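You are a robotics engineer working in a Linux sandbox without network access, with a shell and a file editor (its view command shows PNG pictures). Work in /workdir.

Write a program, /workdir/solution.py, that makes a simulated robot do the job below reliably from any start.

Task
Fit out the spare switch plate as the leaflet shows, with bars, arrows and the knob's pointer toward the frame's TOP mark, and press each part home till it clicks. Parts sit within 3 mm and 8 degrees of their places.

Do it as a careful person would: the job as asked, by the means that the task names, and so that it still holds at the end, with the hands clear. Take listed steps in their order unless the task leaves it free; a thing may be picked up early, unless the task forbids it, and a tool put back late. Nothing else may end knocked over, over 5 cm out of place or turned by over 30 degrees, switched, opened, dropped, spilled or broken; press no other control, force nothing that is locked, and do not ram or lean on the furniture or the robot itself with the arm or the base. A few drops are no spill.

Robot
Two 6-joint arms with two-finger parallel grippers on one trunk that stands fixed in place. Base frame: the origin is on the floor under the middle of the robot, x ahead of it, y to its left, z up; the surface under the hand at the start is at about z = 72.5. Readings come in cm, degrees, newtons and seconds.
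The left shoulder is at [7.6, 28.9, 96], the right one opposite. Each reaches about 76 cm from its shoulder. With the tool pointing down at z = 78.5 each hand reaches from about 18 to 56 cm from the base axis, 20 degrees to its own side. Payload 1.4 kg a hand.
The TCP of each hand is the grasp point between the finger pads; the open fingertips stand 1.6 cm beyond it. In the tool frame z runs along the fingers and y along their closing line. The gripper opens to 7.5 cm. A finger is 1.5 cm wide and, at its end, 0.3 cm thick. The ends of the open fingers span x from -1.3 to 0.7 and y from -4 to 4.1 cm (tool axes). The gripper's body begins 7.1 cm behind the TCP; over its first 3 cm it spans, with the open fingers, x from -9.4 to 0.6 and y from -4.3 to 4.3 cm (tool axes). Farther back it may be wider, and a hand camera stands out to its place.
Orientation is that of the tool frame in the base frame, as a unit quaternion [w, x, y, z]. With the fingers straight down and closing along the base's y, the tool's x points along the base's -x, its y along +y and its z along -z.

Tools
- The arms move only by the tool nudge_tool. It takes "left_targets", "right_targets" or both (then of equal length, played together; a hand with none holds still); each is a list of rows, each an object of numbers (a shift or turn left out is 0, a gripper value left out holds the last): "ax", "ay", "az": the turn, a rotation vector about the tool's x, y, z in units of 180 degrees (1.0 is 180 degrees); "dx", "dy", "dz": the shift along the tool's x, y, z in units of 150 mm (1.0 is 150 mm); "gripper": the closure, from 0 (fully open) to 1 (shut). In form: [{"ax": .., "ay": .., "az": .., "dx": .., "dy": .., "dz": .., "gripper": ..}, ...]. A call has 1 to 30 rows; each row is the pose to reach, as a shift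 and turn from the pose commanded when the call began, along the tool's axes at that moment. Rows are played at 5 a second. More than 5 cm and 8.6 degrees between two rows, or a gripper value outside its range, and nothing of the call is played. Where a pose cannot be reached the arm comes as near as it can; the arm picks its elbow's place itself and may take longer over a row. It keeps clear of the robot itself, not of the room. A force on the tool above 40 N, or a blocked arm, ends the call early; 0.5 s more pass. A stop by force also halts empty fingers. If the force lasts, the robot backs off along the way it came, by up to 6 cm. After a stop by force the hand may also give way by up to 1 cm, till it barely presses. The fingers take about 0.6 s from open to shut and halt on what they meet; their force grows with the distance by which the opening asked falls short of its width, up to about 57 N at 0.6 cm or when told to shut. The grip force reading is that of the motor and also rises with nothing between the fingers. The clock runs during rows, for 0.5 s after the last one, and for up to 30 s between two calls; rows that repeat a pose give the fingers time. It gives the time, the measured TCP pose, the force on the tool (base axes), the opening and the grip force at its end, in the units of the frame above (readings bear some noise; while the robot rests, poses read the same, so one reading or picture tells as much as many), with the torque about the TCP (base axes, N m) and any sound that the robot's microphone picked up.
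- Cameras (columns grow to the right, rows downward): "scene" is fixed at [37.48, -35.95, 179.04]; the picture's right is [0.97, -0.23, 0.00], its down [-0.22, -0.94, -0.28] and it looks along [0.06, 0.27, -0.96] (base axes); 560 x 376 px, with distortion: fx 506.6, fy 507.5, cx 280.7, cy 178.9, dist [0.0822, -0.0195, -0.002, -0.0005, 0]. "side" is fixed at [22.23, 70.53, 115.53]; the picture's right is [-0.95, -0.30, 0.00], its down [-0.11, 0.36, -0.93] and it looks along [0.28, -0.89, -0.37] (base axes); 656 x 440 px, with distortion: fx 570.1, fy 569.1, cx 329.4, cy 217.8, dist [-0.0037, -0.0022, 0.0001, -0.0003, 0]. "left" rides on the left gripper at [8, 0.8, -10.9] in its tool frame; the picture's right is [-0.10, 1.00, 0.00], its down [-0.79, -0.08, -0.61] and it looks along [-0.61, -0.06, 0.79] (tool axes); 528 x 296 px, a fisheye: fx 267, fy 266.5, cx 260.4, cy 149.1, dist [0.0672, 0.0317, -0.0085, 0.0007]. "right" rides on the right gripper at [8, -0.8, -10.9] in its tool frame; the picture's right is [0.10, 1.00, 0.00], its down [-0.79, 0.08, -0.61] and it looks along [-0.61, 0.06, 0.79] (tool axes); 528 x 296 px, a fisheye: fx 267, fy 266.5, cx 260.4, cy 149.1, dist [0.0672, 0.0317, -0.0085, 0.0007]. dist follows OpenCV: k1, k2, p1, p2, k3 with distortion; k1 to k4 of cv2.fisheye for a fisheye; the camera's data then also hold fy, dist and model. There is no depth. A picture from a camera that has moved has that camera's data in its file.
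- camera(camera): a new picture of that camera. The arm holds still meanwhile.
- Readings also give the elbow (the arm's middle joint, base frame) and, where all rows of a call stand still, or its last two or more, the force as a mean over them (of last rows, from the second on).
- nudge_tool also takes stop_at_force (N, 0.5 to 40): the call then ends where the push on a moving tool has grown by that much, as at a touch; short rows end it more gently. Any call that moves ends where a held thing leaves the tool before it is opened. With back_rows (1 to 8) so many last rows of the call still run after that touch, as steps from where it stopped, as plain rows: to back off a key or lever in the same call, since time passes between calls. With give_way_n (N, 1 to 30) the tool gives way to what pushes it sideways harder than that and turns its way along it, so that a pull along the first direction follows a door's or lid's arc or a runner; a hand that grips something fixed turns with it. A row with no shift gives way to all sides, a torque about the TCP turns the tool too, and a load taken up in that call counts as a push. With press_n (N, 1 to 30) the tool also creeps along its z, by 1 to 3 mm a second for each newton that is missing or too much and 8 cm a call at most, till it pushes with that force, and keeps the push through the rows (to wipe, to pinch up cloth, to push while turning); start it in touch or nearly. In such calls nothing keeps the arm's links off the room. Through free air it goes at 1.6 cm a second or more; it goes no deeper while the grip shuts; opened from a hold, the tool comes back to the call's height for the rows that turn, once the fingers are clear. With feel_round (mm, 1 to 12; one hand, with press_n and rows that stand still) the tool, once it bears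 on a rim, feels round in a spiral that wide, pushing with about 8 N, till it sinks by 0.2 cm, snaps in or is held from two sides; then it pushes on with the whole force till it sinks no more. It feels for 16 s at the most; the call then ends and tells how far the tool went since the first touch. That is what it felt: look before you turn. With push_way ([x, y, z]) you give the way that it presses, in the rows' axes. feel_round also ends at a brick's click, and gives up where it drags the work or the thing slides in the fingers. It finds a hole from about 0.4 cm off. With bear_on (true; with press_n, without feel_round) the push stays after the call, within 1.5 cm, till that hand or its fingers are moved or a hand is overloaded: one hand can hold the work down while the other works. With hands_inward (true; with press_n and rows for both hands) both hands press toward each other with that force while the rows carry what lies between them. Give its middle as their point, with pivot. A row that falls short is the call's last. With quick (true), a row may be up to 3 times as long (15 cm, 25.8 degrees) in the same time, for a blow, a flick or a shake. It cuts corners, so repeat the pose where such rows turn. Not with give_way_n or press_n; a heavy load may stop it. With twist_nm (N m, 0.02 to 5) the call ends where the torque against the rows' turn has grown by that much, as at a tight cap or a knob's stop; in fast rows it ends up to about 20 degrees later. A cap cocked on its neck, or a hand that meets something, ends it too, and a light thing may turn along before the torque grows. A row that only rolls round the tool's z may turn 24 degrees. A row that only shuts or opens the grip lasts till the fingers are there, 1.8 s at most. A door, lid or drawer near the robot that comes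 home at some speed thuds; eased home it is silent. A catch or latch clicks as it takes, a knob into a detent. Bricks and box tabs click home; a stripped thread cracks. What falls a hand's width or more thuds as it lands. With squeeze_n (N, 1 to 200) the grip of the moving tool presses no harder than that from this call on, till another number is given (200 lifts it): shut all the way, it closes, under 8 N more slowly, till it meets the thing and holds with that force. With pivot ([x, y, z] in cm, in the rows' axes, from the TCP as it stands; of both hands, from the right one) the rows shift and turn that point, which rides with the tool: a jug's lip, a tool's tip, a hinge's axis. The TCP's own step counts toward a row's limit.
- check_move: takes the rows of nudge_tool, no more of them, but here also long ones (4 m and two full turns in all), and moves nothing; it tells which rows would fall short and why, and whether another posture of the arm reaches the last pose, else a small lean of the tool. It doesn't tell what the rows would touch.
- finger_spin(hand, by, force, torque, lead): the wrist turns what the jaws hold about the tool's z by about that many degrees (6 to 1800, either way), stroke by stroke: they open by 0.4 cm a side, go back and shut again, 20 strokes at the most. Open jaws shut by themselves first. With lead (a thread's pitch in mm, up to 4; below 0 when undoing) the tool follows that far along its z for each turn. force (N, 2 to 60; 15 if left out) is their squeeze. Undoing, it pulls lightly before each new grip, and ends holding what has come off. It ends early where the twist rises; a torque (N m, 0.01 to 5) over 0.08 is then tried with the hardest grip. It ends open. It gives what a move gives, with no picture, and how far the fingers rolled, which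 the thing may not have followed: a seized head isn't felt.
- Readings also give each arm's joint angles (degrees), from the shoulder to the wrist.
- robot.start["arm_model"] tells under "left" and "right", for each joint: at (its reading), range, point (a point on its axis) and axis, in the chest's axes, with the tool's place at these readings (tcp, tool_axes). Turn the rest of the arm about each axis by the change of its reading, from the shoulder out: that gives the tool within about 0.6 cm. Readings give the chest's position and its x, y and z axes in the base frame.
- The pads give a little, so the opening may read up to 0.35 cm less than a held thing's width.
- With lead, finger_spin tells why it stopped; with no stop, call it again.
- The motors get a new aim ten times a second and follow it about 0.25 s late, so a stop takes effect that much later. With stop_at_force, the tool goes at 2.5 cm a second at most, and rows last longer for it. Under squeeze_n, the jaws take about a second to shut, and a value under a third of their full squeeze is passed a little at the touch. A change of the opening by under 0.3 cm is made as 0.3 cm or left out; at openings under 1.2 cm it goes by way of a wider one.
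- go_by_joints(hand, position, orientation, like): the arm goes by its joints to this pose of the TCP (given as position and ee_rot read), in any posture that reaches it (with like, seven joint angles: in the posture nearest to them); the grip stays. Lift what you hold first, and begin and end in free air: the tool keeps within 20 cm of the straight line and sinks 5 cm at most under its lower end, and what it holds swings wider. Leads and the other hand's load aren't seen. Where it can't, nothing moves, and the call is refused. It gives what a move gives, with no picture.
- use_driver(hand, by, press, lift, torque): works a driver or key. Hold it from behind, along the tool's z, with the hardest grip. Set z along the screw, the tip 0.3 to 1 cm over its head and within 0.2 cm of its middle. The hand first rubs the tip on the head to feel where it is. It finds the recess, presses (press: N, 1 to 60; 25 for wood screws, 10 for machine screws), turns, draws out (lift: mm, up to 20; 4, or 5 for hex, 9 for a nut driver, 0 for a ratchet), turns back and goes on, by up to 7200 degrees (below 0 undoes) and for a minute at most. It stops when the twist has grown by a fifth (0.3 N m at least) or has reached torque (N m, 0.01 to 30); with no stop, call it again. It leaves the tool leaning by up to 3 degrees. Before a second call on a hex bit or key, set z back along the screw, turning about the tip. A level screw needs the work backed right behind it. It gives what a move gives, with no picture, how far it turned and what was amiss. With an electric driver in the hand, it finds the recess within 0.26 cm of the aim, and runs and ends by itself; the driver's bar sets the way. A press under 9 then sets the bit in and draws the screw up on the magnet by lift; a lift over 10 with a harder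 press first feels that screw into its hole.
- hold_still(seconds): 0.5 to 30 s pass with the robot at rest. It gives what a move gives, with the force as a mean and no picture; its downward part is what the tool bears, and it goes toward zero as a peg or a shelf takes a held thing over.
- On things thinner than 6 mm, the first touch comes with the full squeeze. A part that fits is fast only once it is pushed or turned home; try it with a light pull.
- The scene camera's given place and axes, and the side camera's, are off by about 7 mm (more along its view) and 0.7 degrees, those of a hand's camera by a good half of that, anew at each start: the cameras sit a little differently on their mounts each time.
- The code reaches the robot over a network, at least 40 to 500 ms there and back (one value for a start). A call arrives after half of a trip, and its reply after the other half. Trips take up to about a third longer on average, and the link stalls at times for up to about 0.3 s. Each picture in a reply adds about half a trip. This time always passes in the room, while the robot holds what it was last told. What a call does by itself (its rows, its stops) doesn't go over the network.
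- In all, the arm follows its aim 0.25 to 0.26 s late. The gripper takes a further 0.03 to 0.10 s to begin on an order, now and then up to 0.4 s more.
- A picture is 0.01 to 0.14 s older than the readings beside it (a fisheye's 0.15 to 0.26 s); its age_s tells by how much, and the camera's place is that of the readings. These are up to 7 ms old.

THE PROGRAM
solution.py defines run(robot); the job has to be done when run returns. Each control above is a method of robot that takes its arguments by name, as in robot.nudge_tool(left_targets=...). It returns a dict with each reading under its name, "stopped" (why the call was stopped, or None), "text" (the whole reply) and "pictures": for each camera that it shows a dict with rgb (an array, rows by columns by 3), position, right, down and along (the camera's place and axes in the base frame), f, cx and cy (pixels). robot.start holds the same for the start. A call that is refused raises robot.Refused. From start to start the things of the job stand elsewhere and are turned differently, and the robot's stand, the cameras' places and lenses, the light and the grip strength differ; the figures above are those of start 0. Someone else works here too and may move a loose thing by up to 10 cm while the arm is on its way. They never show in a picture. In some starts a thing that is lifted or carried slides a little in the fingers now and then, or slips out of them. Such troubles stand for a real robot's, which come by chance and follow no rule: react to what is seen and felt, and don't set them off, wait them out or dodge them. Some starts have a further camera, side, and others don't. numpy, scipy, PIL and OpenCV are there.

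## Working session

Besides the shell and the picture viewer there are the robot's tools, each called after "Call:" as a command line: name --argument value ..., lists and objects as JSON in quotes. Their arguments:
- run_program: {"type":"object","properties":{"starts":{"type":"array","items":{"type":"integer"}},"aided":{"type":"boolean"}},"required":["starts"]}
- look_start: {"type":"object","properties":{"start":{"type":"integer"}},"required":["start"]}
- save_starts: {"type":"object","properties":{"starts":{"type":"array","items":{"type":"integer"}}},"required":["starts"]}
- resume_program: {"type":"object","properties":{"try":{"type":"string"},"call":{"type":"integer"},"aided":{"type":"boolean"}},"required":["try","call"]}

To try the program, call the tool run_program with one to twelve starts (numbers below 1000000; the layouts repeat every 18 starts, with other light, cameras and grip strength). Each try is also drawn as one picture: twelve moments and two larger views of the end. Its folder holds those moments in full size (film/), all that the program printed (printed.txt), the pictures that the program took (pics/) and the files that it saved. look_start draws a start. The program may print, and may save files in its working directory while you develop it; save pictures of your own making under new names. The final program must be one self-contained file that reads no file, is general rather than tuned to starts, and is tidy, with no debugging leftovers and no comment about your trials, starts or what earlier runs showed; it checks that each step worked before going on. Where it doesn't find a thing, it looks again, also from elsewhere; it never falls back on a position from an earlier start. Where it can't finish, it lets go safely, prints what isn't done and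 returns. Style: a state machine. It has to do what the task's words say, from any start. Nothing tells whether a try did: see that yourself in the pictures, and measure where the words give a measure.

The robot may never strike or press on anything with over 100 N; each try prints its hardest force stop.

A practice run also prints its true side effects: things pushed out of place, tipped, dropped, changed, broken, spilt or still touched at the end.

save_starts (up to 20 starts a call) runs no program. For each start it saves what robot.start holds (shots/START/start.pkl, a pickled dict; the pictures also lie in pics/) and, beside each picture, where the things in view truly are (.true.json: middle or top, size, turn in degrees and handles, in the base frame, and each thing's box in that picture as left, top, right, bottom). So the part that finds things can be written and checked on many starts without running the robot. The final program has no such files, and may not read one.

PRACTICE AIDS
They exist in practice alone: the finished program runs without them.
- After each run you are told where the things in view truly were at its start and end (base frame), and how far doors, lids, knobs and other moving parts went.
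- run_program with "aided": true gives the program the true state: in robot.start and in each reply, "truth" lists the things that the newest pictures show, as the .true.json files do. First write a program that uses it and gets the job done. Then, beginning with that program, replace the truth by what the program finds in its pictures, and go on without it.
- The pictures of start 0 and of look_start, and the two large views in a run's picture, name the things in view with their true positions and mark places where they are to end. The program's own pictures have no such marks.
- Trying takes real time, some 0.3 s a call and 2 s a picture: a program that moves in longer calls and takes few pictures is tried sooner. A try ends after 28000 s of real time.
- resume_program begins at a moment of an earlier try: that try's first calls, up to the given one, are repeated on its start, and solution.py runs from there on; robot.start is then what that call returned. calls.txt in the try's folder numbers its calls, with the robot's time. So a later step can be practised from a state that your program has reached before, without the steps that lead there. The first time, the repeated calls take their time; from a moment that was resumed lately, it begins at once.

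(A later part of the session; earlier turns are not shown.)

```bash
cd /workdir; cat src/p4.py src/p5.py
```

```text
# ---------------------------------------------------------------- finding things in a picture

WORK_AREA = (17.0, 79.0, -58.0, 54.0)
ON_TABLE = sigmas(0.6, 0.6, 0.003, 0.02, 0.02, 8)
SUPPORTS = {'frame': FRAME_TOP, 'rest': 2.8, 'board': 1.68}
GROUNDS = [list(MATERIALS).index(material) for material in ('table', 'mat', 'wood')]
RANDOM = np.random.default_rng(0)
Find = collections.namedtuple('Find', 'merit body camera')


def score(view, shape, poses, odds):
    """Sum of the odds over the pixels that the shape covers, for each of many poses."""
    C = (inv(view.T) @ poses).astype(np.float32)
    X = xf(C, shape.spots.astype(np.float32))
    facing = np.maximum(inv(C)[:, :3, 3] @ shape.spot_normals.T - (shape.spots * shape.spot_normals).sum(1), 0)
    u, v = np.moveaxis(np.clip(view.project(X) + 0.5, 0, view.size - 1).astype(int), -1, 0)
    return (odds[shape.spot_materials, v, u] * facing * np.einsum('knc,knc->kn', X, X) ** -1.5).sum(1)


def jog(poses, pivot, information, size, count):
    """So many copies of the poses, each moved by a random twist about a pivot."""
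    twists = RANDOM.normal(size=(count, 6)) @ np.linalg.cholesky(np.linalg.inv(information)).T
    return pivot @ twist(size * twists) @ inv(pivot) @ poses[np.arange(count) % len(poses)]


def climb(rate, poses, pivot, information, kept=6):
    """The best rated of the poses, bettered by ever smaller random twists."""
    for size in (1, 0.7, 0.5, 0.3, 0.2, 0):
        rates = np.concatenate([rate(part) for part in np.array_split(poses, len(poses) // 500 + 1)])
        best = poses[np.argsort(-rates)[:kept]]
        poses = np.concatenate([best, jog(best, pivot, information, size, 30 * kept)])
    return best[0]


def seek(view, bodies, others, pivot, information):
    """The motion, among those that the information leaves likely, after which the bodies' edges best meet the picture's."""
    scene, still = [(body.shape, inv(view.T) @ body.T) for body in bodies + others], np.eye(4)[None]
    edges = [visible_edges(view, scene, i, 1.0) for i in range(len(bodies))]
    points = np.vstack([xf(body.T, body.shape.edge[index]) for body, (index, _) in zip(bodies, edges)])
    if len(points) < 10:
        return still[0]
    some, normals = slice(None, None, len(points) // 200 + 1), np.vstack([normals for _, normals in edges])
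    points, facing = points[some], (np.arctan2(*normals[some].T[::-1]) * 8 / np.pi).round().astype(int) % 8

    def rate(motions):
        u, v = np.moveaxis(np.clip(view.project(xf(inv(view.T) @ motions, points)) + 0.5, 0, view.size - 1).astype(int), -1, 0)
        return view.ridges[facing, v, u].mean(1)

    return climb(rate, np.concatenate([still, jog(still, pivot, information, 1.3, 4000)]), pivot, 16 * information, 24)


def judge(view, bodies, body):
    """How well the picture's colours bear a body out, and how well its marks stand out; both up to 1."""
    shape, scene = body.shape, [(b.shape, inv(view.T) @ b.T) for b in bodies]
    corners = view.pixels(xf(body.T, shape.edge))
    step = max(1, int(np.sqrt(np.ptp(corners, axis=0).prod()) / 60))
    low, high = np.clip([corners.min(0) - 4 * step, corners.max(0) + 5 * step], 0, view.size).astype(int)
    if (high - low).min() < 4:
        return -1.0, 0.0
    v, u = np.mgrid[low[1]:high[1]:step, low[0]:high[0]:step]
    _, owner, solid, material, _ = first_hits(scene, view.rays(np.c_[u.ravel(), v.ravel()]))
    owner, solid, material = [hit.reshape(u.shape) for hit in (owner, solid, material)]
    shown, odds, tones = view.hidden[v, u] == 0, view.odds[:, v, u], view.tones[v, u]
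    own = shown & (owner == bodies.index(body))
    if own.sum() < 20:
        return -1.0, 0.0

    def around(mask, width):
        return (cv2.dilate(mask.astype(np.uint8), np.ones((2 * width + 1,) * 2, np.uint8)) > 0) & ~mask

    plain, halo = own & (solid < shape.plain), shown & (owner < 0) & around(own, 3) & ~around(own, 1)
    areas = [(m, plain & (material == m)) for m in np.unique(material[plain])]
    cores = [odds[m][area & ~around(~area, 1)] for m, area in areas]
    agreement = sum(core.sum() / (len(core) + 1) ** 0.5 for core in cores) / (1 + sum(len(core) ** 0.5 for core in cores))
    spill = sum(np.maximum(odds[m][halo & around(area, 3)], 0).sum() for m, area in areas) / (halo.sum() + 10)
    contrasts = []
    for k in range(shape.plain, len(shape.solids)):
        mark = own & (solid == k)
        host = plain & around(mark, 3)
        if mark.any() and host.any():
            contrast = (tones[mark].mean(0) - np.median(tones[host], axis=0)) @ MARK_TONES[shape.solids[k][1]]
            contrasts.append(np.clip(contrast, -0.5, 1) * mark.sum() / (mark.sum() + 1))
    return agreement - spill, np.mean(contrasts) if contrasts else 0.5


MARK_TONES = {'hole': (-0.5, -1.5, -1.5), 'grey': (0.6, 0.6, 0.6), 'white': (0.5, 0.5, 0.5),
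              'red': (2, -2, 0), 'yellow': (1, 1, -2), 'blue': (-2, 0, 2)}


def merit(view, bodies, body):
    """One figure for a fitted body: about 1 for the right thing in the right pose."""
    agreement, marks = judge(view, bodies, body)
    return 0.4 * agreement + 0.6 * body.match ** 2 + 0.2 * marks - 0.1


def blobs(view, odds, name, area, count):
    """Places on the table where the thing's telling material gathers."""
    shape = SHAPES[name]
    solid = shape.solids[1 if name.endswith(('switch', 'rocker', 'socket', 'regulator')) else 0]
    size = 0.3 * np.sqrt(np.ptp(solid[0], axis=0)[:2].prod()) if shape.radius < 5 else 2.5
    grid = np.moveaxis(np.mgrid[area[0] - 3:area[1] + 3:0.25, area[2] - 3:area[3] + 3:0.25], 0, -1)
    height = np.full(grid.shape[:2] + (1,), TABLE + min(shape.high[2], 2.5))
    pixels = view.pixels(np.concatenate([grid, height], -1)).astype(np.float32)
    flat, bare = [cv2.remap(np.maximum(odds[materials].max(0), 0), pixels, None, cv2.INTER_LINEAR)
                  for materials in ([list(MATERIALS).index(solid[1])], GROUNDS)]
    blob = cv2.GaussianBlur(flat, (0, 0), 4 * size) - 0.9 * cv2.GaussianBlur(flat, (0, 0), 9 * size)
    blob *= np.minimum(1, 0.05 + 4 * cv2.GaussianBlur(bare, (0, 0), 4 * size + 5))
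    peak = (blob == cv2.dilate(blob, np.ones((9, 9)))) & (blob > 0.02)
    peak[:12], peak[-12:], peak[:, :12], peak[:, -12:] = False, False, False, False
    return grid[peak][np.argsort(-blob[peak])[:count]]


def ground(points, things):
    """Height of what a thing lies on at each of these points."""
    z = np.full(len(points), TABLE)
    for name, height in SUPPORTS.items():
        if name in things:
            local = xf(inv(things[name]), np.c_[points[:, :2], z])
            z[(np.abs(local[:, :2]) < SHAPES[name].high[:2]).all(1)] = TABLE + height
    return z


def at_rest(shape, T, things):
    """The pose into which a shape falls when it is let go."""
    rests = (shape.rests[:, None] @ shape.twins).reshape(-1, 4, 4)
    rest = rests[np.argmax(rests[:, 2, :3] @ T[2, :3])]
    centre = xf(T, shape.centre)
    T = about(centre, align(T[:3, :3] @ rest[2, :3], UP)) @ T
    return shift(z=ground(centre[None], things)[0] - shape.bottom(T)) @ T


def backdrop(view, things, name):
    """The other things as bodies, and the colour odds without what these account for."""
    others = [Body(SHAPES[other], T, measured=False) for other, T in things.items() if other != name]
    odds = view.odds.copy()
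    for other in others:
        covered = view.outline(other.shape, other.T, 1) > 0
        for m in set(other.shape.materials) - set(GROUNDS):
            odds[m][covered] = np.minimum(odds[m][covered], 0)
    return others, odds


def best_turn(view, body, others, trust=0.2):
    """Fits a body, and tries the turns that leave its outline alike, trusting the given one. Gives the best Find."""
    expected, slack = view.T, None if view.prior is None or body.held else view.prior / 4
    fit(view, others + [body], slack, (4, 2.5, 1.5))
    if len(body.shape.turns) > len(body.shape.twins):
        turned = [body.moved(body.T, angle) for angle in body.shape.turns]
        body = max(turned, key=lambda option: sum(judge(view, others + [option], option)) + trust * (option is turned[0]))
        guess, view.T = view.T, expected
        fit(view, others + [body], slack, (2, 1.5), guess)
    find, view.T = Find(merit(view, others + [body], body), body, view.T), expected
    return find


def best_fit(view, body, others, odds, information):
    """The best Find of a body from where it is expected, and from where its edges and its colours lead."""
    tinted = climb(lambda poses: score(view, body.shape, poses, odds), jog(body.T[None], body.pivot, information, 1.5, 1000),
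                   body.pivot, 4 * information)
    guesses = body.T, seek(view, [body], others, body.pivot, information) @ body.T, tinted
    return max((best_turn(view, body.moved(T), others) for T in guesses), key=lambda find: find.merit)


def identify(view, name, place, things, others, odds, any_side):
    """The Find of a thing, if it were what lies at this place."""
    shape, found = SHAPES[name], []
    step = 0.7 if shape.radius < 5 else 1.5
    points = place + step * np.array([p for p in itertools.product(range(-2, 3), repeat=2) if np.hypot(*p) < 2.3])
    points = np.c_[points, ground(points, things)]
    for k, rest in enumerate(shape.rests if any_side and shape.radius < 5 else shape.rests[:1]):
        poses = pose(p=points)[:, None] @ turn('z', np.arange(0, 360, 20 if shape.radius < 5 else 8)) @ rest
        T = climb(lambda options: score(view, shape, options, odds), poses.reshape(-1, 4, 4), shift(*place, TABLE),
                  sigmas(step / 2, step / 2, 1e-4, 1e-3, 1e-3, 30 / shape.radius))
        for angle in (0, np.pi)[:1 + (abs(rest[2, 2]) < 0.5)]:
            find = best_turn(view, Body(shape, about(xf(T, shape.centre), rot(angle * UP)) @ T, ON_TABLE), others, 0)
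            aloft = shape.bottom(find.body.T) > TABLE + 3
            found.append(find._replace(merit=find.merit - 0.03 * (k > 0) - 0.08 * aloft))
    return max(found, key=lambda find: find.merit)


def locate(view, things, area=WORK_AREA, any_side=False, refuted=()):
    """Searches a picture for the things that are not known yet, the large ones first. Finds at refuted places count for less."""
    for group in SEARCH_ORDER:
        wanted = [name for name in group if name.replace('full ', '') not in things]
        if not wanted:
            continue
        others, odds = backdrop(view, things, None)
        places, options = [], {}
        for name in wanted:
            for place in blobs(view, odds, name, area, len(wanted) + 2):
                near = [k for k, other in enumerate(places) if np.linalg.norm(other - place) < 2.2] + [len(places)]
                places.append(place)
                options.setdefault((name, near[0]), identify(view, name, place, things, others, odds, any_side))
        gains = np.zeros((len(wanted), len(places)))
        for (name, k), find in options.items():
            doubts = sum(np.linalg.norm((xf(find.body.T, find.body.shape.centre) - place)[:2]) < 4 for place in refuted)
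            gains[wanted.index(name), k] = max(find.merit - 0.12 * doubts - FOUND, 0)
        for i, k in zip(*linear_sum_assignment(-gains)):
            if gains[i, k] > 0:
                things[wanted[i].replace('full ', '')] = options[wanted[i], k].body.T
                LOG.append((wanted[i], gains[i, k] + FOUND))
                if wanted[i] == 'full rest':
                    things['cover'] = things['rest'] @ shift(z=SUPPORTS['rest'])


SEARCH_ORDER = [('full rest',), ('frame',), ('rest',), ('cover',), ('full board',), ('board',), ('guard',),
                ('blue switch', 'blue rocker'), ('yellow switch', 'yellow rocker'), ('red switch', 'red rocker'),
                ('socket', 'regulator', 'blank', 'knob')]
THINGS = ['frame', 'rest', 'board', *LEAFLET]
FOUND, STILL_THERE, OUTLINED = 0.5, 0.33, 0.45
LOG = []


# ---------------------------------------------------------------- the arms

class Rig:
    """Kalman filter on the errors of the robot, in a world that is tied to the frame.

    The robot's stand has a shift and a turn. Each arm has joint offsets, a shift of its shoulder, a twist of its
    camera, and further joint offsets that hold only near one posture.
    """
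    JOINTS, SHOULDER, MOUNT, LOCAL = np.arange(6), np.arange(6, 9), np.arange(9, 15), np.arange(15, 21)
    LOCAL_SPREAD = np.array([0.1, 0.15, 0.2, 0.25, 0.3, 0.3])
    FIRST = {'left': 3, 'right': 24}

    def __init__(self):
        arm = np.r_[0.7, 1.2, 1.5, 2.5, 2.0, 2.5, 0.7, 0.5, 0.35, 0.25, 0.25, 0.45, [0.008] * 3, self.LOCAL_SPREAD]
        self.x, self.P = np.zeros(45), np.diag(np.r_[1.8, 1.8, 0.5, arm, arm] ** 2)
        self.postures = {}

    def errors(self, hand, x=None):
        """Pose of the arm's base, offsets of its joints, and the camera's pose on the tool."""
        x = self.x if x is None else x
        own = x[self.FIRST[hand]:]
        base = shift(x[0], x[1]) @ turn('z', x[2]) @ pose(p=own[self.SHOULDER])
        return base, own[self.JOINTS] + own[self.LOCAL], MOUNTS[hand] @ twist(own[self.MOUNT])

    def tool(self, hand, q, x=None):
        base, offsets, _ = self.errors(hand, x)
        return base @ forward(hand, q + offsets)

    def camera(self, hand, q, x=None):
        return self.tool(hand, q, x) @ self.errors(hand, x)[2]

    def joints(self, hand, T):
        """The joint angles to ask for, to bring the tool truly to these poses."""
        base, offsets, _ = self.errors(hand)
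        return joints(hand, inv(base) @ T) - offsets

    def move_on(self, hand, q):
        """Forgets as much of the local offsets as the posture has changed."""
        kept = 0.9 * np.exp(-np.linalg.norm(q - self.postures.get(hand, q)) / 30)
        self.postures[hand], local = q, self.FIRST[hand] + self.LOCAL
        self.x[local] *= kept
        self.P[local] *= kept
        self.P[:, local] *= kept
        self.P[local, local] += (1 - kept ** 2) * self.LOCAL_SPREAD ** 2

    def doubt(self, hand):
        """Allows for larger local offsets than usual."""
        local = self.FIRST[hand] + self.LOCAL
        self.P[local, local] += (3 * self.LOCAL_SPREAD) ** 2

    def expect(self, model):
        """The pose that a model of the errors gives, its Jacobian and its information."""
        T = model(self.x)
        J = np.array([between(T, model(self.x + step)) for step in 1e-4 * np.eye(len(self.x))]).T / 1e-4
        return T, J, np.linalg.inv(J @ self.P @ J.T + 1e-10 * np.eye(6))

    def learn(self, model, T, information):
        """Takes in a pose that was fitted under the model's own prior, and what the picture told of it."""
        _, J, prior = self.expect(model)
        gain = self.P @ J.T @ prior
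        for _ in range(3):
            self.x = self.x + gain @ between(model(self.x), T)
        information = information @ np.linalg.inv(np.eye(6) + np.linalg.inv(sigmas(*[0.04] * 3, *[0.12] * 3)) @ information)
        self.P = self.P - gain @ (np.linalg.inv(prior) - np.linalg.inv(prior + information)) @ gain.T


class Trouble(Exception):
    """A step did not work."""


def paced(hand, path, length, angle):
    """As few of a dense path's postures as keep each row within a length and an angle. A nearly straight elbow goes slower."""
    path = within_limits(path)
    poses, changes = forward(hand, path), np.abs(np.diff(path, axis=0))
    steps = inv(poses[:-1]) @ poses[1:]
    changes[:, 2] *= 1 + np.maximum(42 - path[1:, 2], 0) / 6
    turns = np.maximum(np.degrees(np.linalg.norm(rotvec(steps[:, :3, :3]), axis=1)), changes.max(1))
    costs = np.maximum(np.linalg.norm(steps[:, :3, 3], axis=1) / length, turns / angle)
    spent = np.r_[0, np.cumsum(costs + 1e-9)]
    marks = np.linspace(0, spent[-1], int(spent[-1]) + 2)[1:]
    return np.stack([np.interp(marks, spent, joint) for joint in path.T], 1)


class Arm:
    """One arm. Poses that it takes and gives are true ones, as far as the rig knows."""
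    SHAKE = np.outer(np.repeat([0.6, -0.48, 0.36, -0.26, 0.17, -0.09, 0], 2), [0.7, 1, -1, 1, 1, 1])

    def __init__(self, robot, rig, hand):
        self.robot, self.rig, self.hand, self.clicks = robot, rig, hand, 0
        self.note(robot.start)
        self.aim = self.q

    def note(self, reply):
        w, x, y, z = reply[self.hand + '_ee_rot']
        self.q = joints(self.hand, pose(Rotation.from_quat([x, y, z, w]).as_matrix(), reply[self.hand + '_position']))
        self.opening, self.reply = reply[self.hand + '_gripper_width'], reply
        self.clicks += any(sound in str(reply.get('heard')) for sound in ('snap', 'click'))

    @property
    def tool(self):
        return self.rig.tool(self.hand, self.q)

    @property
    def aimed(self):
        return self.rig.tool(self.hand, self.aim)

    def rest(self):
        """Waits till the arm stands still."""
        for _ in range(6):
            before = self.q
            self.note(self.robot.hold_still(seconds=0.5))
            if np.abs(self.q - before).max() < 0.15:
                break

    def play(self, path, opening=None, lag=3.0):
        """Plays postures as rows. If the arm is stopped or lags too far, it aims at where it has got to."""
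        for first in range(0, len(path), 30):
            part = within_limits(np.array(path[first:first + 30]))
            start = forward(self.hand, self.aim)
            rows = [dict(zip(('dx', 'dy', 'dz', 'ax', 'ay', 'az'), (between(start, T) / np.repeat([15, np.pi], 3)).tolist()))
                    for T in forward(self.hand, part)]
            if opening is not None:
                rows = [dict(row, gripper=float(np.clip(1 - opening / 7.5, 0, 1))) for row in rows]
            self.note(self.robot.nudge_tool(**{self.hand + '_targets': rows}))
            self.aim, stopped = part[-1], self.reply['stopped']
            if not stopped and apart(self.aimed, self.tool)[0] > lag:
                self.rest()
            if stopped or apart(self.aimed, self.tool)[0] > lag:
                self.aim = self.q
                raise Trouble(stopped or f'the {self.hand} arm fell short')

    def straight(self, A, B):
        """Dense postures along the straight way between two poses."""
        return self.rig.joints(self.hand, A @ twist(np.linspace(0, 1, 25)[:, None] * between(A, B)))

    def line(self, *poses, step=2.0, shake=0.0, lag=3.0):
        """Goes straight from pose to pose. A fading shake at the end frees the joints from their friction."""
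        legs = [paced(self.hand, self.straight(A, B), step, 5) for A, B in zip((self.aimed,) + poses, poses)]
        self.play(np.vstack(legs + [legs[-1][-1] + shake * self.SHAKE] * bool(shake)), lag=lag)

    def overdone(self, T, point, force):
        """The pose to aim at, for a tool that is held up at the pose T to bear with a force at a point of the room."""
        return self.rig.tool(self.hand, pushing(self.hand, self.rig.joints(self.hand, T), xf(inv(T), point), force))

    def settle(self, T, within=0.3):
        """Goes the short way to a pose in free air, and takes the place where it comes to rest for its aim."""
        for _ in range(4):
            self.line(T, step=1.2, shake=0.9)
            self.rest()
            self.aim = self.q
            miss = apart(T, self.tool)[0]
            LOG.append(('settle', (T - self.tool)[:3, 3]))
            if not within < miss < 1:
                break

    def relax(self):
        """Takes back whatever the arm presses with."""
        self.play(paced(self.hand, np.linspace(self.aim, self.q, 25), 2.5, 6))

    def press(self, point, forces):
        """Presses straight down with a point of the tool, harder and harder till it clicks."""
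        clicks = self.clicks
        with contextlib.suppress(Trouble):
            for force in forces:
                aim = pushing(self.hand, self.q, point, -force * UP)
                self.play(paced(self.hand, np.linspace(self.aim, aim, 25), 1.2, 4), lag=np.inf)
                LOG.append(('press', force, xf(self.tool, point), self.reply[self.hand + '_contact_force'], self.clicks - clicks))
                if self.clicks > clicks:
                    break
        with contextlib.suppress(Trouble):
            self.relax()

    def grip(self, opening):
        self.play([self.aim] * 4, opening)
```

```bash
cd /workdir; cat src/p5b.py
```

```text
# ---------------------------------------------------------------- grips and plans

def thinned(points, cell):
    return points[np.unique((points / cell).round(), axis=0, return_index=True)[1]]


class Relief:
    """The heights of the things on the table, on a fine grid."""
    CORNER, CELL, SIZE = np.array([10.0, -70.0]), 0.1, np.array([760, 1400])
    TIPS = np.vstack([FINGER.corners, thinned(FINGER.edge[FINGER.edge[:, 2] > -2.5], 0.7), thinned(FINGER.edge[FINGER.edge[:, 2] < -2.5], 2)])
    BULK = np.vstack([HAND.corners, thinned(np.vstack([HAND.edge, HAND.spots]), 2.5)])
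    BULK = BULK[BULK[:, 2] > -15]

    def __init__(self, bodies):
        self.heights, self.maps = np.full(self.SIZE, TABLE, np.float32), {}
        for corners in sorted((xf(T, corners) for shape, T in bodies for corners, _ in shape.solids), key=lambda c: c[:, 2].max()):
            cells = ((corners[:, :2] - self.CORNER) / self.CELL).round().astype(np.int32)
            cv2.fillConvexPoly(self.heights, cv2.convexHull(cells[:, ::-1].copy()), corners[:, 2].max())

    def under(self, points, margin):
        """The greatest height within a margin round each point."""
        if margin not in self.maps:
            self.maps[margin] = cv2.dilate(self.heights, np.ones((2 * round(margin / self.CELL) + 1,) * 2, np.uint8))
        i, j = np.moveaxis(np.clip((points[..., :2] - self.CORNER) / self.CELL + 0.5, 0, self.SIZE - 1).astype(int), -1, 0)
        return self.maps[margin][i, j]

    def gap(self, points, margin):
        return (points[..., 2] - self.under(points, margin)).min(-1)

    def tool_gap(self, tools, openings, margin, extra=1.0):
        """How far the gripper could sink from each of these poses. Its body keeps a wider margin than the fingers."""
        gaps = [self.gap(xf(tools, self.BULK), margin + extra)]
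        for s in (1, -1):
            finger = tools.copy()
            finger[:, :3, 3] += tools[:, :3, 1] * np.reshape(openings, (-1, 1)) * s / 2
            gaps.append(self.gap(xf(finger, self.TIPS * (1, s, 1)), margin))
        return np.min(gaps, axis=0)

    def free_spots(self, count=3):
        """Places near the robot with room round them, the best first."""
        room = cv2.distanceTransform((self.heights < TABLE + 0.2).astype(np.uint8), cv2.DIST_L2, 3) * self.CELL
        spots = np.mgrid[29:47:1.0, -36:37:1.0].reshape(2, -1).T
        worth = np.minimum(room[tuple(((spots - self.CORNER) / self.CELL).astype(int).T)], 9)
        worth -= 0.1 * np.abs(spots[:, 1]) + 0.15 * np.abs(spots[:, 0] - 35)
        chosen = []
        for _ in range(count):
            chosen.append(spots[worth.argmax()])
            worth[np.linalg.norm(spots - chosen[-1], axis=1) < 12] = -np.inf
        return np.c_[chosen, np.full(count, TABLE)]


Handle = collections.namedtuple('Handle', 'closing width points bites cost')
Pick = collections.namedtuple('Pick', 'hand tool grip width')
Drag = collections.namedtuple('Drag', 'hand tool way force')
X, Y, Z = np.eye(3)
RIM = (BODY + FACE) / 2
ROLLS = np.arange(-180, 180, 7.5)
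SIDES = (1, -1)


def round_handles(width, z, bites, cost):
    return [Handle(turn('z', angle)[:3, 0], width, [(0, 0, z)], bites, cost) for angle in range(0, 180, 15)]


def rail_handle(side, lean):
    """A pinch of the cover's long rail so shallow that the inner finger stays above the modules."""
    closing = np.array([0, side * np.cos(np.radians(lean)), -np.sin(np.radians(lean))])
    width = closing @ (0, side * 2.12, -0.6)
    return Handle(closing, width, [(x, side * 2.33, 0.6) + closing * width / 2 for x in (-3.5, -1.2, 0, 1.2, 3.5)],
                  (0.35 + 0.005 * lean,), 0.03 * abs(lean - 10))


def across(z, bite, cost, offsets=(0,)):
    return Handle(Z, z, [(x, y, z / 2) for x in (-0.25, 0.25) for y in offsets], (bite,), cost)


NARROW = [Handle(Y, 4.47, [(x, 0, RIM) for x in (-0.35, 0, 0.35)], (0.5, 0.9), 0), Handle(X, 2.16, [(0, 0, RIM)], (0.8,), 0.3),
          Handle(Y, 3.76, [(0, 0, 0.7)], (0.7,), 0.5), Handle(Y, 3.76, [(x, 0, 0.4) for x in (-0.4, 0.4)], (0.3,), 2.5)]
WIDE = [Handle(Y, 4.47, [(x, 0, RIM) for x in (-1, 0, 1)], (0.8,), 0), Handle(X, 4.41, [(0, y, RIM) for y in (-1, 0, 1)], (0.8,), 0.1),
        Handle(Y, 3.76, [(0, 0, 0.7)], (0.7,), 0.5), Handle(X, 4.02, [(0, 0, 0.7)], (0.7,), 0.5)]
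HANDLES = {
    'socket': WIDE, 'regulator': WIDE,
    'switch': NARROW + [across(BOSS, 0.6, 0.5), across(BOSS, 0.3, 2.5, (-1.2, 1.2))],
    'blank': NARROW + [across(FACE, 0.6, 0.5), across(FACE, 0.3, 2.5, (-1.2, 1.2))],
    'cover': [rail_handle(side, lean) for side in (1, -1) for lean in (0, 8, 16, 24, 32)],
    'rocker': [Handle(Y, 4.4, [(0, 0, 0.5)], (0.15, 0.3), 0), Handle(X, 2.1, [(0, y, 0.5) for y in (-1.3, 0, 1.3)], (0.15, 0.3), 0.5)],
    'guard': [Handle(Y, 0.52, [(0, 0, 1.55)], (0.2, 0.4), 0)] + round_handles(4.0, 0.8, (0.45,), 1.0),
    'knob': round_handles(2.36, 0.9, (0.45,), 0) + round_handles(2.36, 1.15, (0.25,), 2) + [across(1.48, 0.7, 0.5)],
}


class Grips:
    """Ways to hold a thing: tool poses in its axes, with widths and costs. Along a row they roll about the closing line."""

    def __init__(self, poses, widths, costs):
        self.poses = np.array(poses)
        self.widths, self.costs = [np.broadcast_to(np.reshape(values, (len(poses), -1)), self.poses.shape[:2]) for values in (widths, costs)]


@functools.lru_cache(None)
def grips_of(name):
    shape, rows = SHAPES[name], []
    for closing, width, points, bites, cost in HANDLES[kind(name)]:
        for point, bite, sign in itertools.product(points, bites, (1, -1)):
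            poses = pose(align(Y, sign * closing), point) @ turn('y', ROLLS) @ shift(-0.05, 0, bite - TIP)
            skin = np.vstack([Relief.BULK] + [(Relief.TIPS + (0, width / 2 + 0.1, 0)) * (1, s, 1) for s in (1, -1)])
            clear = shape.depth(xf(poses, skin).reshape(-1, 3)).reshape(len(poses), -1).min(1) > 0
            off_centre = np.linalg.norm(np.subtract(point, np.mean(points, axis=0)))
            rows.append((poses, width, np.where(clear, cost + 0.2 * off_centre + 0.5 * (max(bites) - bite), np.inf)))
    return Grips(*zip(*rows))


def leaning(costs):
    """Costs of setting down, where a thing may be let go at a slant from which it falls onto its foot."""
    return np.min([np.roll(costs, k, axis=-1) + 0.3 * k * k for k in range(-2, 3)], axis=0)


def pitch_of(tools):
    """By how many degrees the camera's side of the tool hangs down; the more, the flatter its view."""
    return np.degrees(np.arcsin(np.clip(-tools[..., 2, 0], 0, 1)))


class Plan:
    """The cheapest way of a part to its seat, by way of set-downs on the table where it needs them.

    It shuns the hands and tool poses with which a step has failed.
    """
    MOVE, LAST_RESORT, PLAY = 3.0, 25.0, 1.3

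    def __init__(self, rig, name, things, shunned):
        self.rig, self.name, self.shape, self.grips, self.shunned = rig, name, SHAPES[name], grips_of(name), shunned
        self.around = Relief([(SHAPES[other], T) for other, T in things.items() if other != name])
        self.raised = Relief([(SHAPES[other], shift(z=0.3) @ T) for other, T in things.items() if other != name])
        self.bare, self.seat = Relief([]), seat_of(name, things)
        rests = (self.shape.rests[:, None] @ self.shape.twins).reshape(-1, 4, 4)
        rests = rests[np.sort(np.unique(rests[:, 2].round(2) + 0.0, axis=0, return_index=True)[1])][:1 if name == 'cover' else None]
        yaws = turn('z', np.arange(0, 360, 30))
        stops = (pose(p=self.around.free_spots())[:, None, None] @ yaws[:, None] @ rests).reshape(-1, 4, 4)
        self.stops = stops[self.around.gap(xf(stops, self.shape.edge), 1.0) > -0.1]
        seating = self.MOVE + self.seating(self.grips).min((1, 2))
        self.onward = seating
        efforts = self.efforts(self.stops, self.grips, self.around)
        setting = leaning(efforts)
        for _ in range(3):
            self.to_go = (efforts + self.grips.costs + self.onward[:, None]).min((0, 2, 3))
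            self.onward = np.minimum(seating, self.MOVE + (setting + self.to_go[:, None, None]).min(1, initial=np.inf))
        if name == 'cover' and 'rest' in things:
            self.stops = np.concatenate([self.stops, things['rest'] @ shift(z=SUPPORTS['rest']) @ self.shape.twins])
            self.to_go = np.r_[self.to_go, self.LAST_RESORT, self.LAST_RESORT]
        self.everything = Relief([(SHAPES[other], T) for other, T in things.items()])

    def efforts(self, places, grips, relief, play=PLAY, margin=0.3, least=0.12):
        """For each hand, place of the part and grip: what it costs to be there, infinite where the hand cannot."""
        if len(places) * grips.widths.size > 50000:
            return np.concatenate([self.efforts(half, grips, relief, play, margin, least) for half in np.array_split(places, 2)], 1)
        tools = places[:, None, None] @ grips.poses
        costs = np.full((len(SHOULDERS),) + tools.shape[:3], np.inf)
        index = np.argwhere((tools[..., 2, 2] < -0.55) & np.isfinite(grips.costs))
        tools, widths = tools[tuple(index.T)], grips.widths[tuple(index.T[1:])]
        q = np.array([self.rig.joints(hand, tools) for hand in SHOULDERS])
        keep = (leeway(q).max(0) > 3) & clear_of_stand(tools)
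        index, tools, q = index[keep], tools[keep], q[:, keep]
        gap, slack = relief.tool_gap(tools, np.minimum(widths[keep] + play, 7.5), margin), leeway(q)
        cost = (np.degrees(np.arccos(np.minimum(-tools[:, 2, 2], 1))) / 35) ** 2 + (pitch_of(tools) / 40) ** 2 + 3 * np.maximum(0.45 - gap, 0)
        cost = cost + np.maximum(14 - slack, 0) ** 2 / 60 + np.maximum(40 - q[..., 2], 0) ** 2 / 18
        for hand, tool in self.shunned:
            distance, alike = np.linalg.norm((tools - tool)[:, :3, 3], axis=1), (tools * tool)[:, :3, :3].sum((1, 2)) > 2.9
            cost[list(SHOULDERS).index(hand)] += 0.5 * (distance < 8) + 1.5 * (alike & (distance < 4))
        costs[(slice(None), *index.T)] = np.where((slack > 3) & (gap > least), cost, np.inf)
        return costs

    def seating(self, grips, least=0.02):
        """The costs of seating the part, for each hand, side that it comes from, turn that leaves it alike, and grip."""
        fit, twins, small = FITS[self.name], self.shape.twins, self.name in CAPS
        entries = [self.seat @ shift(z=-1.5 if small else -1.0) @ way_in(self.name, side)[0][0] @ twins for side in SIDES]
        costs = np.stack([self.efforts(entry, grips, self.around, 0, 0, least) for entry in entries], 1)
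        costs += self.efforts(self.seat @ shift(z=fit.low) @ twins, grips, self.around, 0.4, 0, least)[:, None]
        tools = twins[:, None, None] @ grips.poses
        costs += (np.maximum(pitch_of(tools) - 18, 0) / (5 if small else 14)) ** 2
        if self.name == 'guard':
            costs[:, SIDES.index(1)] += 3  # from the other side, its one thick pin dips in first
        if self.name == 'cover':
            costs = np.where(np.multiply.outer(SIDES, (tools @ shift(z=TIP))[..., 1, 3]) < 0, costs, np.inf)
        return costs

    def first_grip(self, T):
        """The best Pick of the part where it lies, or None. It may meet the part askew, for the fingers turn it as they shut."""
        swivels = np.outer([0, 1, -1, 2, -2], [0, 0, 0, 0, 0, 0.2])
        stretches = RANDOM.normal(size=(300, 6)) * [0.15, 0.15, 0.15, 0.05, 0.05, 0.25]
        pivot = shift(*xf(T, self.shape.centre))
        for twists in (swivels, stretches):
            places = pivot @ twist(twists) @ inv(pivot) @ T
            costs = self.efforts(places, self.grips, self.everything) + self.grips.costs + self.onward[:, None]
            costs += np.linalg.norm(twists * [4, 4, 4, 20, 20, 10], axis=1)[:, None, None] * max(1, self.shape.radius / 5)
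            h, k, m, a = np.unravel_index(costs.argmin(), costs.shape)
            if np.isfinite(costs.min()):
                return Pick(list(SHOULDERS)[h], places[k] @ self.grips.poses[m, a], self.grips.poses[m, a], self.grips.widths[m, a])

    def hooks(self, hand, T, force):
        """Poses of the shut fingers behind an edge or a step of the part, the directions in which they can draw it, and their costs.

        Fingers that bear down with some force hold even behind a low step; those that are only held at a height need a high one.
        """
        corners, middle = xf(T, self.shape.corners), xf(T, self.shape.centre)
        heading, tilt, roll, beyond = RANDOM.uniform((-40, -20, -115, -2.5), (40, 62, 115, 1.6), (200000, 4)).T
        heading += np.degrees(np.arctan2(*(middle - SHOULDERS[hand])[1::-1]))
        aside = RANDOM.normal(0, 70, len(heading))
        ways = -turn('z', heading + aside)[:, :3, 0]
        tips = middle - ways * (((middle - corners) @ ways.T).max(0) + beyond)[:, None]
        tools = pose(p=tips) @ turn('z', heading) @ turn('y', -tilt) @ DOWN @ turn('z', roll) @ shift(z=-TIP)
        near = np.flatnonzero(leeway(self.rig.joints(hand, tools)) > 0)[:12000]
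        tools, ways, costs = tools[near], ways[near], (tilt[near] / 45) ** 2 + np.abs(aside[near]) / 20
        alone, floor = Relief([(self.shape, T)]), tools[:, 2, 3] + TIP * tools[:, 2, 2] - TABLE
        gaps = [alone.tool_gap(pose(p=ways * ahead) @ tools, 0, 0, 0.5) for ahead in (0, 0.3, 1.5)]
        room = self.raised.tool_gap(tools, 0, 0.3, 0.3) - 0.2
        tools[:, 2, 3] -= np.minimum(gaps[0], room)
        depth, slack = np.minimum(gaps[1], room) - gaps[2], leeway(self.rig.joints(hand, tools))
        costs += (1.5 if force else 4) / np.clip(depth, 0.1, 1.2) + np.maximum(12 - slack, 0) ** 2 / 30
        good = (slack > 2) & ((depth > 0.18) & (floor - room < 1.2) if force else (depth > 0.55) & (gaps[0] > room))
        good[good] = self.keeps_off(tools[good], force)
        return tools[good], ways[good], costs[good]

    def keeps_off(self, tools, force):
        """Whether the shut gripper keeps off the other things; if it bears down, also when it slips and comes down on the table."""
        fall = np.minimum(self.bare.tool_gap(tools, 0, 0, 0), 1.8) - 0.01 if force else 0
        return self.raised.tool_gap(tools, 0, 0.3, 0.3) > fall

    def drag(self, T):
        """The best Drag, by which shut fingers hook the part and draw it to a better place, or None."""
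        outline, middle = xf(T, thinned(self.shape.edge, 0.3)), xf(T, self.shape.centre)
        shifts = np.array([turn('z', angle)[:3, 0] * length for angle in range(0, 360, 10) for length in (3, 5, 8, 12, 17, 24)])
        steps = np.linspace(0, 1, 17)[:, None, None] * shifts
        free = (self.around.gap(outline + steps[3:, :, None], 0.4) > -0.1).all(0) & (middle[0] + shifts[:, 0] < max(middle[0] + 0.1, 60))
        if not free.any():
            return None
        shifts, steps, best = shifts[free], steps[:, free], (np.inf, None)
        taking = [self.efforts(pose(p=shifts) @ about(middle, rot(angle * UP)) @ T, self.grips, self.around) for angle in (0, 0.5, 1)]
        inward = shifts[:, None] - np.arange(0, 15)[:, None] * X
        penned = (self.around.gap(outline + inward[:, :, None], 0.4) < -0.1).any(1)
        taking = np.minimum((taking + self.grips.costs + self.onward[:, None]).min((1, 3, 4)), 40 + 15 * penned).mean(0)
        for (hand, shoulder), force in itertools.product(SHOULDERS.items(), (3, 0)):
            tools, ways, costs = self.hooks(hand, T, force)
            skews = np.degrees(np.arccos(np.clip(ways @ unit(shifts).T, -1, 1)))
            costs = np.where(skews < 25, costs[:, None] + (skews / 15) ** 2, np.inf)
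            costs += taking + 0.3 * np.linalg.norm(shifts, axis=1) + 0.15 * np.linalg.norm(middle + shifts - shoulder, axis=1)
            for k in np.argsort(costs.min(0, initial=np.inf)):
                tried = np.array([j for j in np.argsort(costs[:, k])[:200] if costs[j, k] < best[0]], int)
                poses = pose(p=steps[:, k, None]) @ tools[tried]
                safe = self.keeps_off(poses.reshape(-1, 4, 4), force).reshape(poses.shape[:2])
                for j in tried[(safe & clear_of_stand(poses) & (leeway(self.rig.joints(hand, poses)) > 2)).all(0)][:1]:
                    best = costs[j, k], Drag(hand, tools[j], shifts[k], force)
        return best[1]

    def destination(self, hand, grip, width, bonus):
        """The poses that take the part in this grip into its seat, which has a bonus; or else its one pose on the table; or none."""
        h, rolls, fit = list(SHOULDERS).index(hand), np.arange(-2, 3), FITS[self.name]
        seating = self.seating(Grips([[grip]], width, 0), fit.low - fit.caught)[h, :, :, 0, 0]
        rolled = grip @ shift(z=TIP - 0.6) @ turn('y', 7.5 * rolls) @ shift(z=0.6 - TIP)
        setting = self.efforts(self.stops, Grips([rolled], width, 0), self.around, least=-0.4)[h, :, 0]
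        setting += 0.3 * rolls ** 2 + np.minimum(self.to_go, 50)[:, None]
        if seating.min() - bonus < setting.min(initial=np.inf):
            side, twin = np.unravel_index(seating.argmin(), seating.shape)
            return self.seat @ way_in(self.name, SIDES[side])[0] @ self.shape.twins[twin]
        if np.isfinite(setting.min(initial=np.inf)):
            k, a = np.unravel_index(setting.argmin(), setting.shape)
            T = self.stops[k] @ rolled[a] @ inv(grip)
            return [shift(z=self.shape.bottom(self.stops[k]) - self.shape.bottom(T)) @ T]
        return []
```

```bash
cd /workdir; cat src/p6.py
```

```text
# ---------------------------------------------------------------- what stands where

DOWN = turn('y', 180)
PARKED = [np.array([58.0, 0, 103, 74, 0, 0]), np.array([90.0, 0, 103, 74, 0, 0])]
SEATED = sigmas(0.04, 0.04, 0.04, 0.3, 0.3, 0.4)
STEADY, IN_GRIP, SLIPPED = (0.08, 0.08, 0.08, 1, 1, 1), (0.2, 0.1, 0.2, 1.2, 1.2, 1.2), (0.5, 0.15, 0.5, 2, 10, 2)
IN_LINE, LOOSE = sigmas(0.02, 0.02, 0.4, 1.5, 1.5, 3), sigmas(0.15, 0.15, 0.4, 3, 3, 3)
PRESS = (5, 11, 16, 20, 24, 27, 30, 33)
Held = collections.namedtuple('Held', 'arm name T width')


def clear_of_stand(T):
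    """Whether the gripper keeps away from the shelf that the robot stands on."""
    corners = xf(T, HAND.corners)
    return ((corners[..., 0] > 18) | (corners[..., 2] > 97)).all(-1)


def share_found(bodies):
    """The share of the bodies' edges that a fit has found; a few edges count for little."""
    return sum(body.match * body.points for body in bodies) / (sum(body.points for body in bodies) + 5)


class Bench:
    """The robot's two arms, and the poses of the things as its cameras last showed them."""

    def __init__(self, robot):
        self.robot, self.rig = robot, Rig()
        self.arms = {hand: Arm(robot, self.rig, hand) for hand in SHOULDERS}
        self.things, self.seated, self.refuted, self.table_colours = {}, [], [], {}
        self.held, self.scene_error = None, np.eye(4)

    def relief(self, *but):
        return Relief([(SHAPES[name], T) for name, T in self.things.items() if name not in but])

    def middle(self, name):
        return xf(self.things[name], SHAPES[name].centre)

    # moving through free air

    def route(self, arm, q):
        """Dense postures to a posture: up, over the things by the joints, and down."""
        poses, relief = self.rig.tool(arm.hand, np.linspace(arm.aim, q, 80)), self.relief()
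        gap = np.minimum(relief.tool_gap(poses, 7.5, 1.5), relief.tool_gap(poses, 2.5, 1.5))
        if self.held and self.held.arm is arm:
            gap = np.minimum(gap, relief.gap(xf(poses @ self.held.T, thinned(SHAPES[self.held.name].edge, 0.5)), 1.5))
        steps = np.arange(len(poses))
        lift = np.max(1.3 - gap - 0.1 * np.maximum(np.abs(steps - steps[:, None]) - 8, 0), axis=1, initial=0)
        over = pose(p=lift[:, None] * UP) @ poses
        return np.vstack([arm.straight(poses[0], over[0]), self.rig.joints(arm.hand, over), arm.straight(over[-1], poses[-1])])

    def go(self, arm, q, opening=None):
        path = paced(arm.hand, self.route(arm, q), 2.2 if self.held else 3.0, 7.5)
        arm.play(np.vstack([path, q, q]), opening)

    def park(self, arm, k=0):
        q = PARKED[k] * [np.sign(SHOULDERS[arm.hand][1]), 1, 1, 1, 1, 1]
        if np.abs(q - arm.aim).max() > 5:
            self.go(arm, q)

    def travel(self, arm, q, opening=None):
        """Takes an arm to a posture, after the other arm has made way."""
        for other in self.arms.values():
            if other is not arm and other.aim[0] * np.sign(SHOULDERS[other.hand][1]) < 45:
                self.park(other)
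        self.go(arm, q, opening)

    def viewpoint(self, point, arms, distance=19.0, heading=None, steepness=60):
        """The arm and the posture from which a hand camera has the best view of a point."""
        yaw, pitch, lean, offset, away = np.array(list(itertools.product(
            range(-135, 136, 15), range(-30, 51, 10), (0, -40, 40), (0, 8), distance + np.arange(0, 40, 3)))).T
        options, relief = [], self.relief()
        for arm in arms:
            tools = turn('z', yaw) @ turn('x', lean) @ turn('y', -pitch) @ DOWN
            cameras = tools @ self.rig.errors(arm.hand)[2]
            sight = (cameras @ turn('x', offset))[:, :3, 2]
            tools[:, :3, 3] = point - sight * away[:, None] - cameras[:, :3, 3]
            q = self.rig.joints(arm.hand, tools)
            slope = np.degrees(np.arcsin(-sight[:, 2]))
            cost = away + 0.15 * np.abs(slope - steepness) + 0.1 * np.abs(lean) + 0.01 * np.abs(q - arm.aim).sum(1)
            cost += 0.3 * np.maximum(38 - q[:, 2], 0)
            cost += np.maximum(40 - slope, 0) ** 2 / 40 if heading is None else 0.2 * np.abs(yaw - heading)
            good = np.flatnonzero((leeway(q) > 6) & clear_of_stand(tools) & (tools[:, 2, 3] > TABLE + 6.5))
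            good = good[relief.tool_gap(tools[good], 7.5, 1.5) > 2]
            options += [(cost[k], arm, q[k]) for k in good]
        if not options:
            raise Trouble('no hand camera can see the place')
        return min(options, key=lambda option: option[0])[1:]

    def fingertips(self, name, point, opening, skew):
        """The arm, the tool's pose and its point of touch that are best for pressing at a point of a part's seat."""
        seat = seat_of(name, self.things)
        yaw, pitch = np.array([(yaw, pitch) for yaw in range(0, 360, 10) if min(yaw % 180, -yaw % 180) <= skew
                               for pitch in (-32, -24, -16, -8, 8, 16, 24, 32, 40)]).T
        touches = np.c_[np.where(pitch > 0, 0.65, -0.55), 0 * pitch, np.full(len(pitch), TIP)]
        tools = seat @ shift(*point) @ turn('z', yaw) @ turn('y', -pitch) @ DOWN @ pose(p=-touches)
        relief = Relief([(SHAPES[other], T) for other, T in {**self.things, name: seat}.items()])
        gaps, options = relief.tool_gap(shift(z=0.5) @ tools, opening, 0.4), []
        for arm, k in itertools.product(self.arms.values(), np.flatnonzero((gaps > 0.2) & clear_of_stand(tools))):
            q = self.rig.joints(arm.hand, tools[k])
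            aim = pushing(arm.hand, q, touches[k], -30 * UP)
            slack = leeway(np.array([q, aim, self.rig.joints(arm.hand, shift(z=4) @ tools[k])])).min()
            cost = (pitch[k] / 25) ** 2 + np.abs(aim - q)[3:].sum() / 15 + max(16 - slack, 0) ** 2 / 40 + 5 * max(0.45 - gaps[k], 0)
            options += [(cost + 0.01 * np.abs(q - arm.aim).sum(), arm, tools[k], touches[k])] * int(slack > 3)
        if not options:
            raise Trouble('no hand can press there')
        return min(options, key=lambda option: option[0])[1:]

    # looking

    def picture(self, camera):
        """A picture is older than the readings, so the arm that bears the camera first comes to rest."""
        self.arms.get(camera, self.arms['left']).rest()
        return View(self.robot.camera(camera=camera)['pictures'][camera])

    def sort_colours(self, camera, view):
        if camera not in self.table_colours:
            self.table_colours[camera] = view.table_colour()
        view.sort_colours(self.table_colours[camera])

    def scene_view(self):
        view = self.picture('scene')
        view.T = view.T @ self.scene_error
        for hand, arm in self.arms.items():
            for shape, T in gripper(arm.tool, 7.5) + list(zip(LINKS, links(hand, arm.q))):
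                view.hidden |= view.outline(shape, T, 8)
        self.sort_colours('scene', view)
        return view

    def level_scene(self, view):
        """Corrects the scene camera's pose by the things that lie flat in its picture."""
        given = view.T
        bodies = {name: Body(SHAPES[name], T, ON_TABLE) for name, T in self.things.items()}
        fit(view, list(bodies.values()), sigmas(0.5, 0.5, 1.0, 0.5, 0.5, 0.5), (2.5, 2, 1.5, 1.5))
        self.scene_error = self.scene_error @ inv(given) @ view.T
        self.things.update({name: body.T for name, body in bodies.items()})

    def recheck(self, view):
        """Forgets the loose things that the scene camera plainly shows to be gone."""
        for name in set(self.things) - {'frame', *self.seated}:
            shape, T = SHAPES[name], self.things[name]
            if view.shows(view.pixels(xf(T, shape.corners)), 8).all():
                find = best_turn(view, Body(shape, T, ON_TABLE), backdrop(view, self.things, name)[0])
                LOG.append(('recheck', name, round(float(find.merit), 2), round(float(apart(T, find.body.T)[0]), 2)))
                if find.merit < STILL_THERE or apart(T, find.body.T)[0] > 1:
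                    del self.things[name]

    def hand_view(self, arm):
        """A picture of a hand camera, at the pose that the rig expects, with the gripper masked."""
        view = self.picture(arm.hand)
        self.rig.move_on(arm.hand, arm.q)
        view.T, _, view.prior = self.rig.expect(functools.partial(self.rig.camera, arm.hand, arm.q))
        for shape, T in fingers(arm.tool, arm.opening):
            view.hidden |= view.outline(shape, T, 3)
        view.hidden[int(0.79 * view.size[1]):] = 1
        self.sort_colours(arm.hand, view)
        return view

    def anchors(self, but=None):
        """The frame and what sits in it."""
        return [Body(SHAPES[name], self.things[name], None if name == 'frame' else SEATED)
                for name in ['frame'] + self.seated if name != but]

    def refine(self, arm, view, bodies, guess):
        """Fits the hand camera and the bodies together; the rig learns from it if their edges were found."""
        information = fit(view, bodies, view.prior, (3, 2, 1.5), guess)
        good = share_found(bodies) > 0.5
        if good:
            self.rig.learn(functools.partial(self.rig.camera, arm.hand, arm.q), view.T, information)
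        return good

    def bearing(self, arm, view, anchors, others=()):
        """The share of the anchors' edges that can be found in a hand camera's picture, and the camera's pose for that."""
        expected, guess, tries = view.T, None, []
        while len(tries) < 4:
            fit(view, anchors + list(others), view.prior, (4, 3, 2, 1.5), guess)
            tries.append((share_found(anchors), view.T))
            view.T = expected
            if tries[-1][0] > 0.78:
                break
            if len(tries) > 1 and max(match for match, _ in tries) < 0.5:
                self.rig.doubt(arm.hand)
                view.prior = self.rig.expect(functools.partial(self.rig.camera, arm.hand, arm.q))[2]
            guess = inv(seek(view, anchors, list(others), expected, view.prior / 1.5)) @ expected
        LOG.append(('bearing', [round(float(t[0]), 2) for t in tries], sum(b.points for b in anchors)))
        return max(tries, key=lambda entry: entry[0])

    def measure_mount(self, arm):
        """Finds how the hand camera sits on the tool, from the outline of the fingers."""
        def model(x):
            return self.rig.errors(arm.hand, x)[2]

        for opening, reaches in ((7.5, (14, 10, 6, 4, 3, 2, 2)), (2.0, (7, 5, 3, 2, 2)), (4.5, (5, 3, 2, 2))):
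            arm.grip(opening)
            view = self.picture(arm.hand)
            view.T, _, prior = self.rig.expect(model)
            body = Body(FingerOutline(arm.opening), np.eye(4))
            information = fit(view, [body], prior, reaches)
            if body.match > 0.5:
                self.rig.learn(model, view.T, information)

    def sight_frame(self, arm, heading, steepness):
        """Looks at the frame, to learn the arm's errors. Tells whether it was seen."""
        frame = self.things['frame']
        self.travel(*self.viewpoint(frame[:3, 3] + FRAME_TOP * UP, [arm], 22.0, heading, steepness), 7.5)
        view = self.hand_view(arm)
        match, camera = self.bearing(arm, view, self.anchors())
        return match > 0.68 and self.refine(arm, view, self.anchors(), camera)

    def observe(self, arm, name, afresh):
        """Measures a loose thing, where it is taken to be, with a hand camera. Tells whether it is there.

        Afresh, it may also lie on another side or prove to be one of the things that look like it.
        """
        view, body, middle = self.hand_view(arm), Body(SHAPES[name], self.things[name], ON_TABLE), self.middle(name)
        others, odds = backdrop(view, self.things, name)
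        options = [(name, best_fit(view, body, others, odds, sigmas(0.5, 0.5, 0.003, 0.02, 0.02, 18 / body.shape.radius)))]
        if afresh:
            group = next(group for group in SEARCH_ORDER if name in group)
            options += [(other, identify(view, other, middle[:2], self.things, others, odds, True))
                        for other in group if other not in self.seated]
        found, find = max((option for option in options if option[0] == name or option[1].merit > FOUND), key=lambda option: option[1].merit)
        LOG.append(('observe', name, [(o[0], round(float(o[1].merit), 2), round(float(o[1].body.match), 2)) for o in options]))
        del self.things[name]
        if find.merit > STILL_THERE or find.body.match > 0.8:
            self.measure_around(arm, view, found, find)
        else:
            self.refuted.append(middle)
        return name in self.things

    def measure_around(self, arm, view, name, find):
        """Fits a found thing together with those round it that are where they should be."""
        expected, view.T = view.T, find.camera
        bodies = {other: Body(SHAPES[other], T, ON_TABLE) for other, T in self.things.items()
                  if other != name and np.linalg.norm(self.middle(other) - xf(find.body.T, find.body.shape.centre)) < 9 + SHAPES[other].radius}
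        fit(view, [Body(find.body.shape, find.body.T, measured=False), *bodies.values()], None, (6, 4, 2.5, 1.5))
        for other, body in bodies.items():
            body.measured = body.match > 0.7 and body.points > 30
        LOG.append(('around', [(o, round(float(b.match), 2), b.points) for o, b in bodies.items()]))
        bodies[name], view.T = find.body, expected
        self.refine(arm, view, list(bodies.values()), find.camera)
        LOG.append(('camera', werr(expected, view.T)))
        correction = self.rig.camera(arm.hand, arm.q) @ inv(view.T)
        self.things.update({other: correction @ body.T for other, body in bodies.items()
                            if body.measured and other not in ['frame', *self.seated]})

    def align_with(self, arm, name):
        """Learns the arm's errors from a loose thing that has just been measured."""
        bodies = [Body(SHAPES[other], T, measured=other == name) for other, T in self.things.items()]
        self.refine(arm, self.hand_view(arm), bodies, None)

    def held_body(self, spread):
        """The held thing as a body that a fit may move. A picture tells little of how far away a small one is."""
        arm, name, T, _ = self.held
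        prior = sigmas(*np.multiply(spread, (1, 1, 0.2 if name in CAPS else 1, 1, 1, 1)))
        return Body(SHAPES[name], arm.tool @ T, prior, arm.tool @ shift(z=1) @ turn('y', -33), held=True)

    def measure_held(self):
        """Measures how the held thing sits in the fingers. Gives how far it has moved there, or None if it is not seen."""
        arm, name, before, _ = self.held
        view, shape = self.hand_view(arm), SHAPES[name]
        finds = [best_fit(view, body, [], view.odds, body.prior) for body in map(self.held_body, (IN_GRIP, SLIPPED))]
        find = finds[int(finds[1].merit > finds[0].merit + 0.12)]
        LOG.append(('held', [round(float(t[0]), 2) for t in finds], between(arm.tool, find.body.T @ inv(before)) * [1, 1, 1, 57.3, 57.3, 57.3], arm.opening))
        if find.merit < STILL_THERE and find.body.match < OUTLINED:
            return None
        self.held = self.held._replace(T=inv(arm.tool) @ find.body.T)
        return np.linalg.norm(xf(self.held.T, shape.corners) - xf(before, shape.corners), axis=1).mean()

    def watch(self, arm):
        """Measures the held thing and the frame against each other. Tells whether both were seen."""
        view, anchors, shape = self.hand_view(arm), self.anchors(), SHAPES[self.held.name]
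        match, camera = self.bearing(arm, view, anchors, [Body(shape, arm.tool @ self.held.T, held=True, measured=False)])
        body = self.held_body(STEADY)
        good = match > 0.55 and self.refine(arm, view, [body] + anchors, camera)
        if good:
            self.held = self.held._replace(T=self.rig.errors(arm.hand)[2] @ inv(view.T) @ body.T)
        LOG.append(('watch', good, round(float(body.match), 2), body.points, [(round(float(b.match), 2), b.points) for b in anchors if b.points]))
        return good and body.match > OUTLINED

    def inspect(self, arm, name):
        """Measures a part that has been let go in its place, against the frame. Tells whether it is there."""
        view, anchors, shape = self.hand_view(arm), self.anchors(name), SHAPES[name]
        expected, (match, view.T) = view.T, self.bearing(arm, view, anchors, [Body(shape, self.things[name], measured=False)])
        *_, height, _, _, yaw = off_seat(name, self.things, self.things[name])
        in_line = seat_of(name, self.things) @ twist(np.array([0, 0, np.clip(height, 0, FITS[name].caught), 0, 0, yaw]))
        finds = [best_fit(view, Body(shape, T, prior), anchors, view.odds, prior) for T, prior in ((in_line, IN_LINE), (self.things[name], LOOSE))]
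        find = finds[int(finds[1].merit > finds[0].merit + 0.12)]
        LOG.append(('in line or loose', [(round(float(f.merit), 2), round(float(f.body.match), 2)) for f in finds], *[off_seat(name, self.things, f.body.T) * [1, 1, 1, 57.3, 57.3, 57.3] for f in finds]))
        view.T = expected
        there = match > 0.55 and self.refine(arm, view, [find.body] + anchors, find.camera)
        there &= find.merit > STILL_THERE or find.body.match > 0.6
        LOG.append(('inspect', name, round(float(find.merit), 2), round(float(find.body.match), 2), find.body.points, off_seat(name, self.things, find.body.T) * [1, 1, 1, 57.3, 57.3, 57.3]))
        if there:
            self.things[name] = find.body.T
        return there
```

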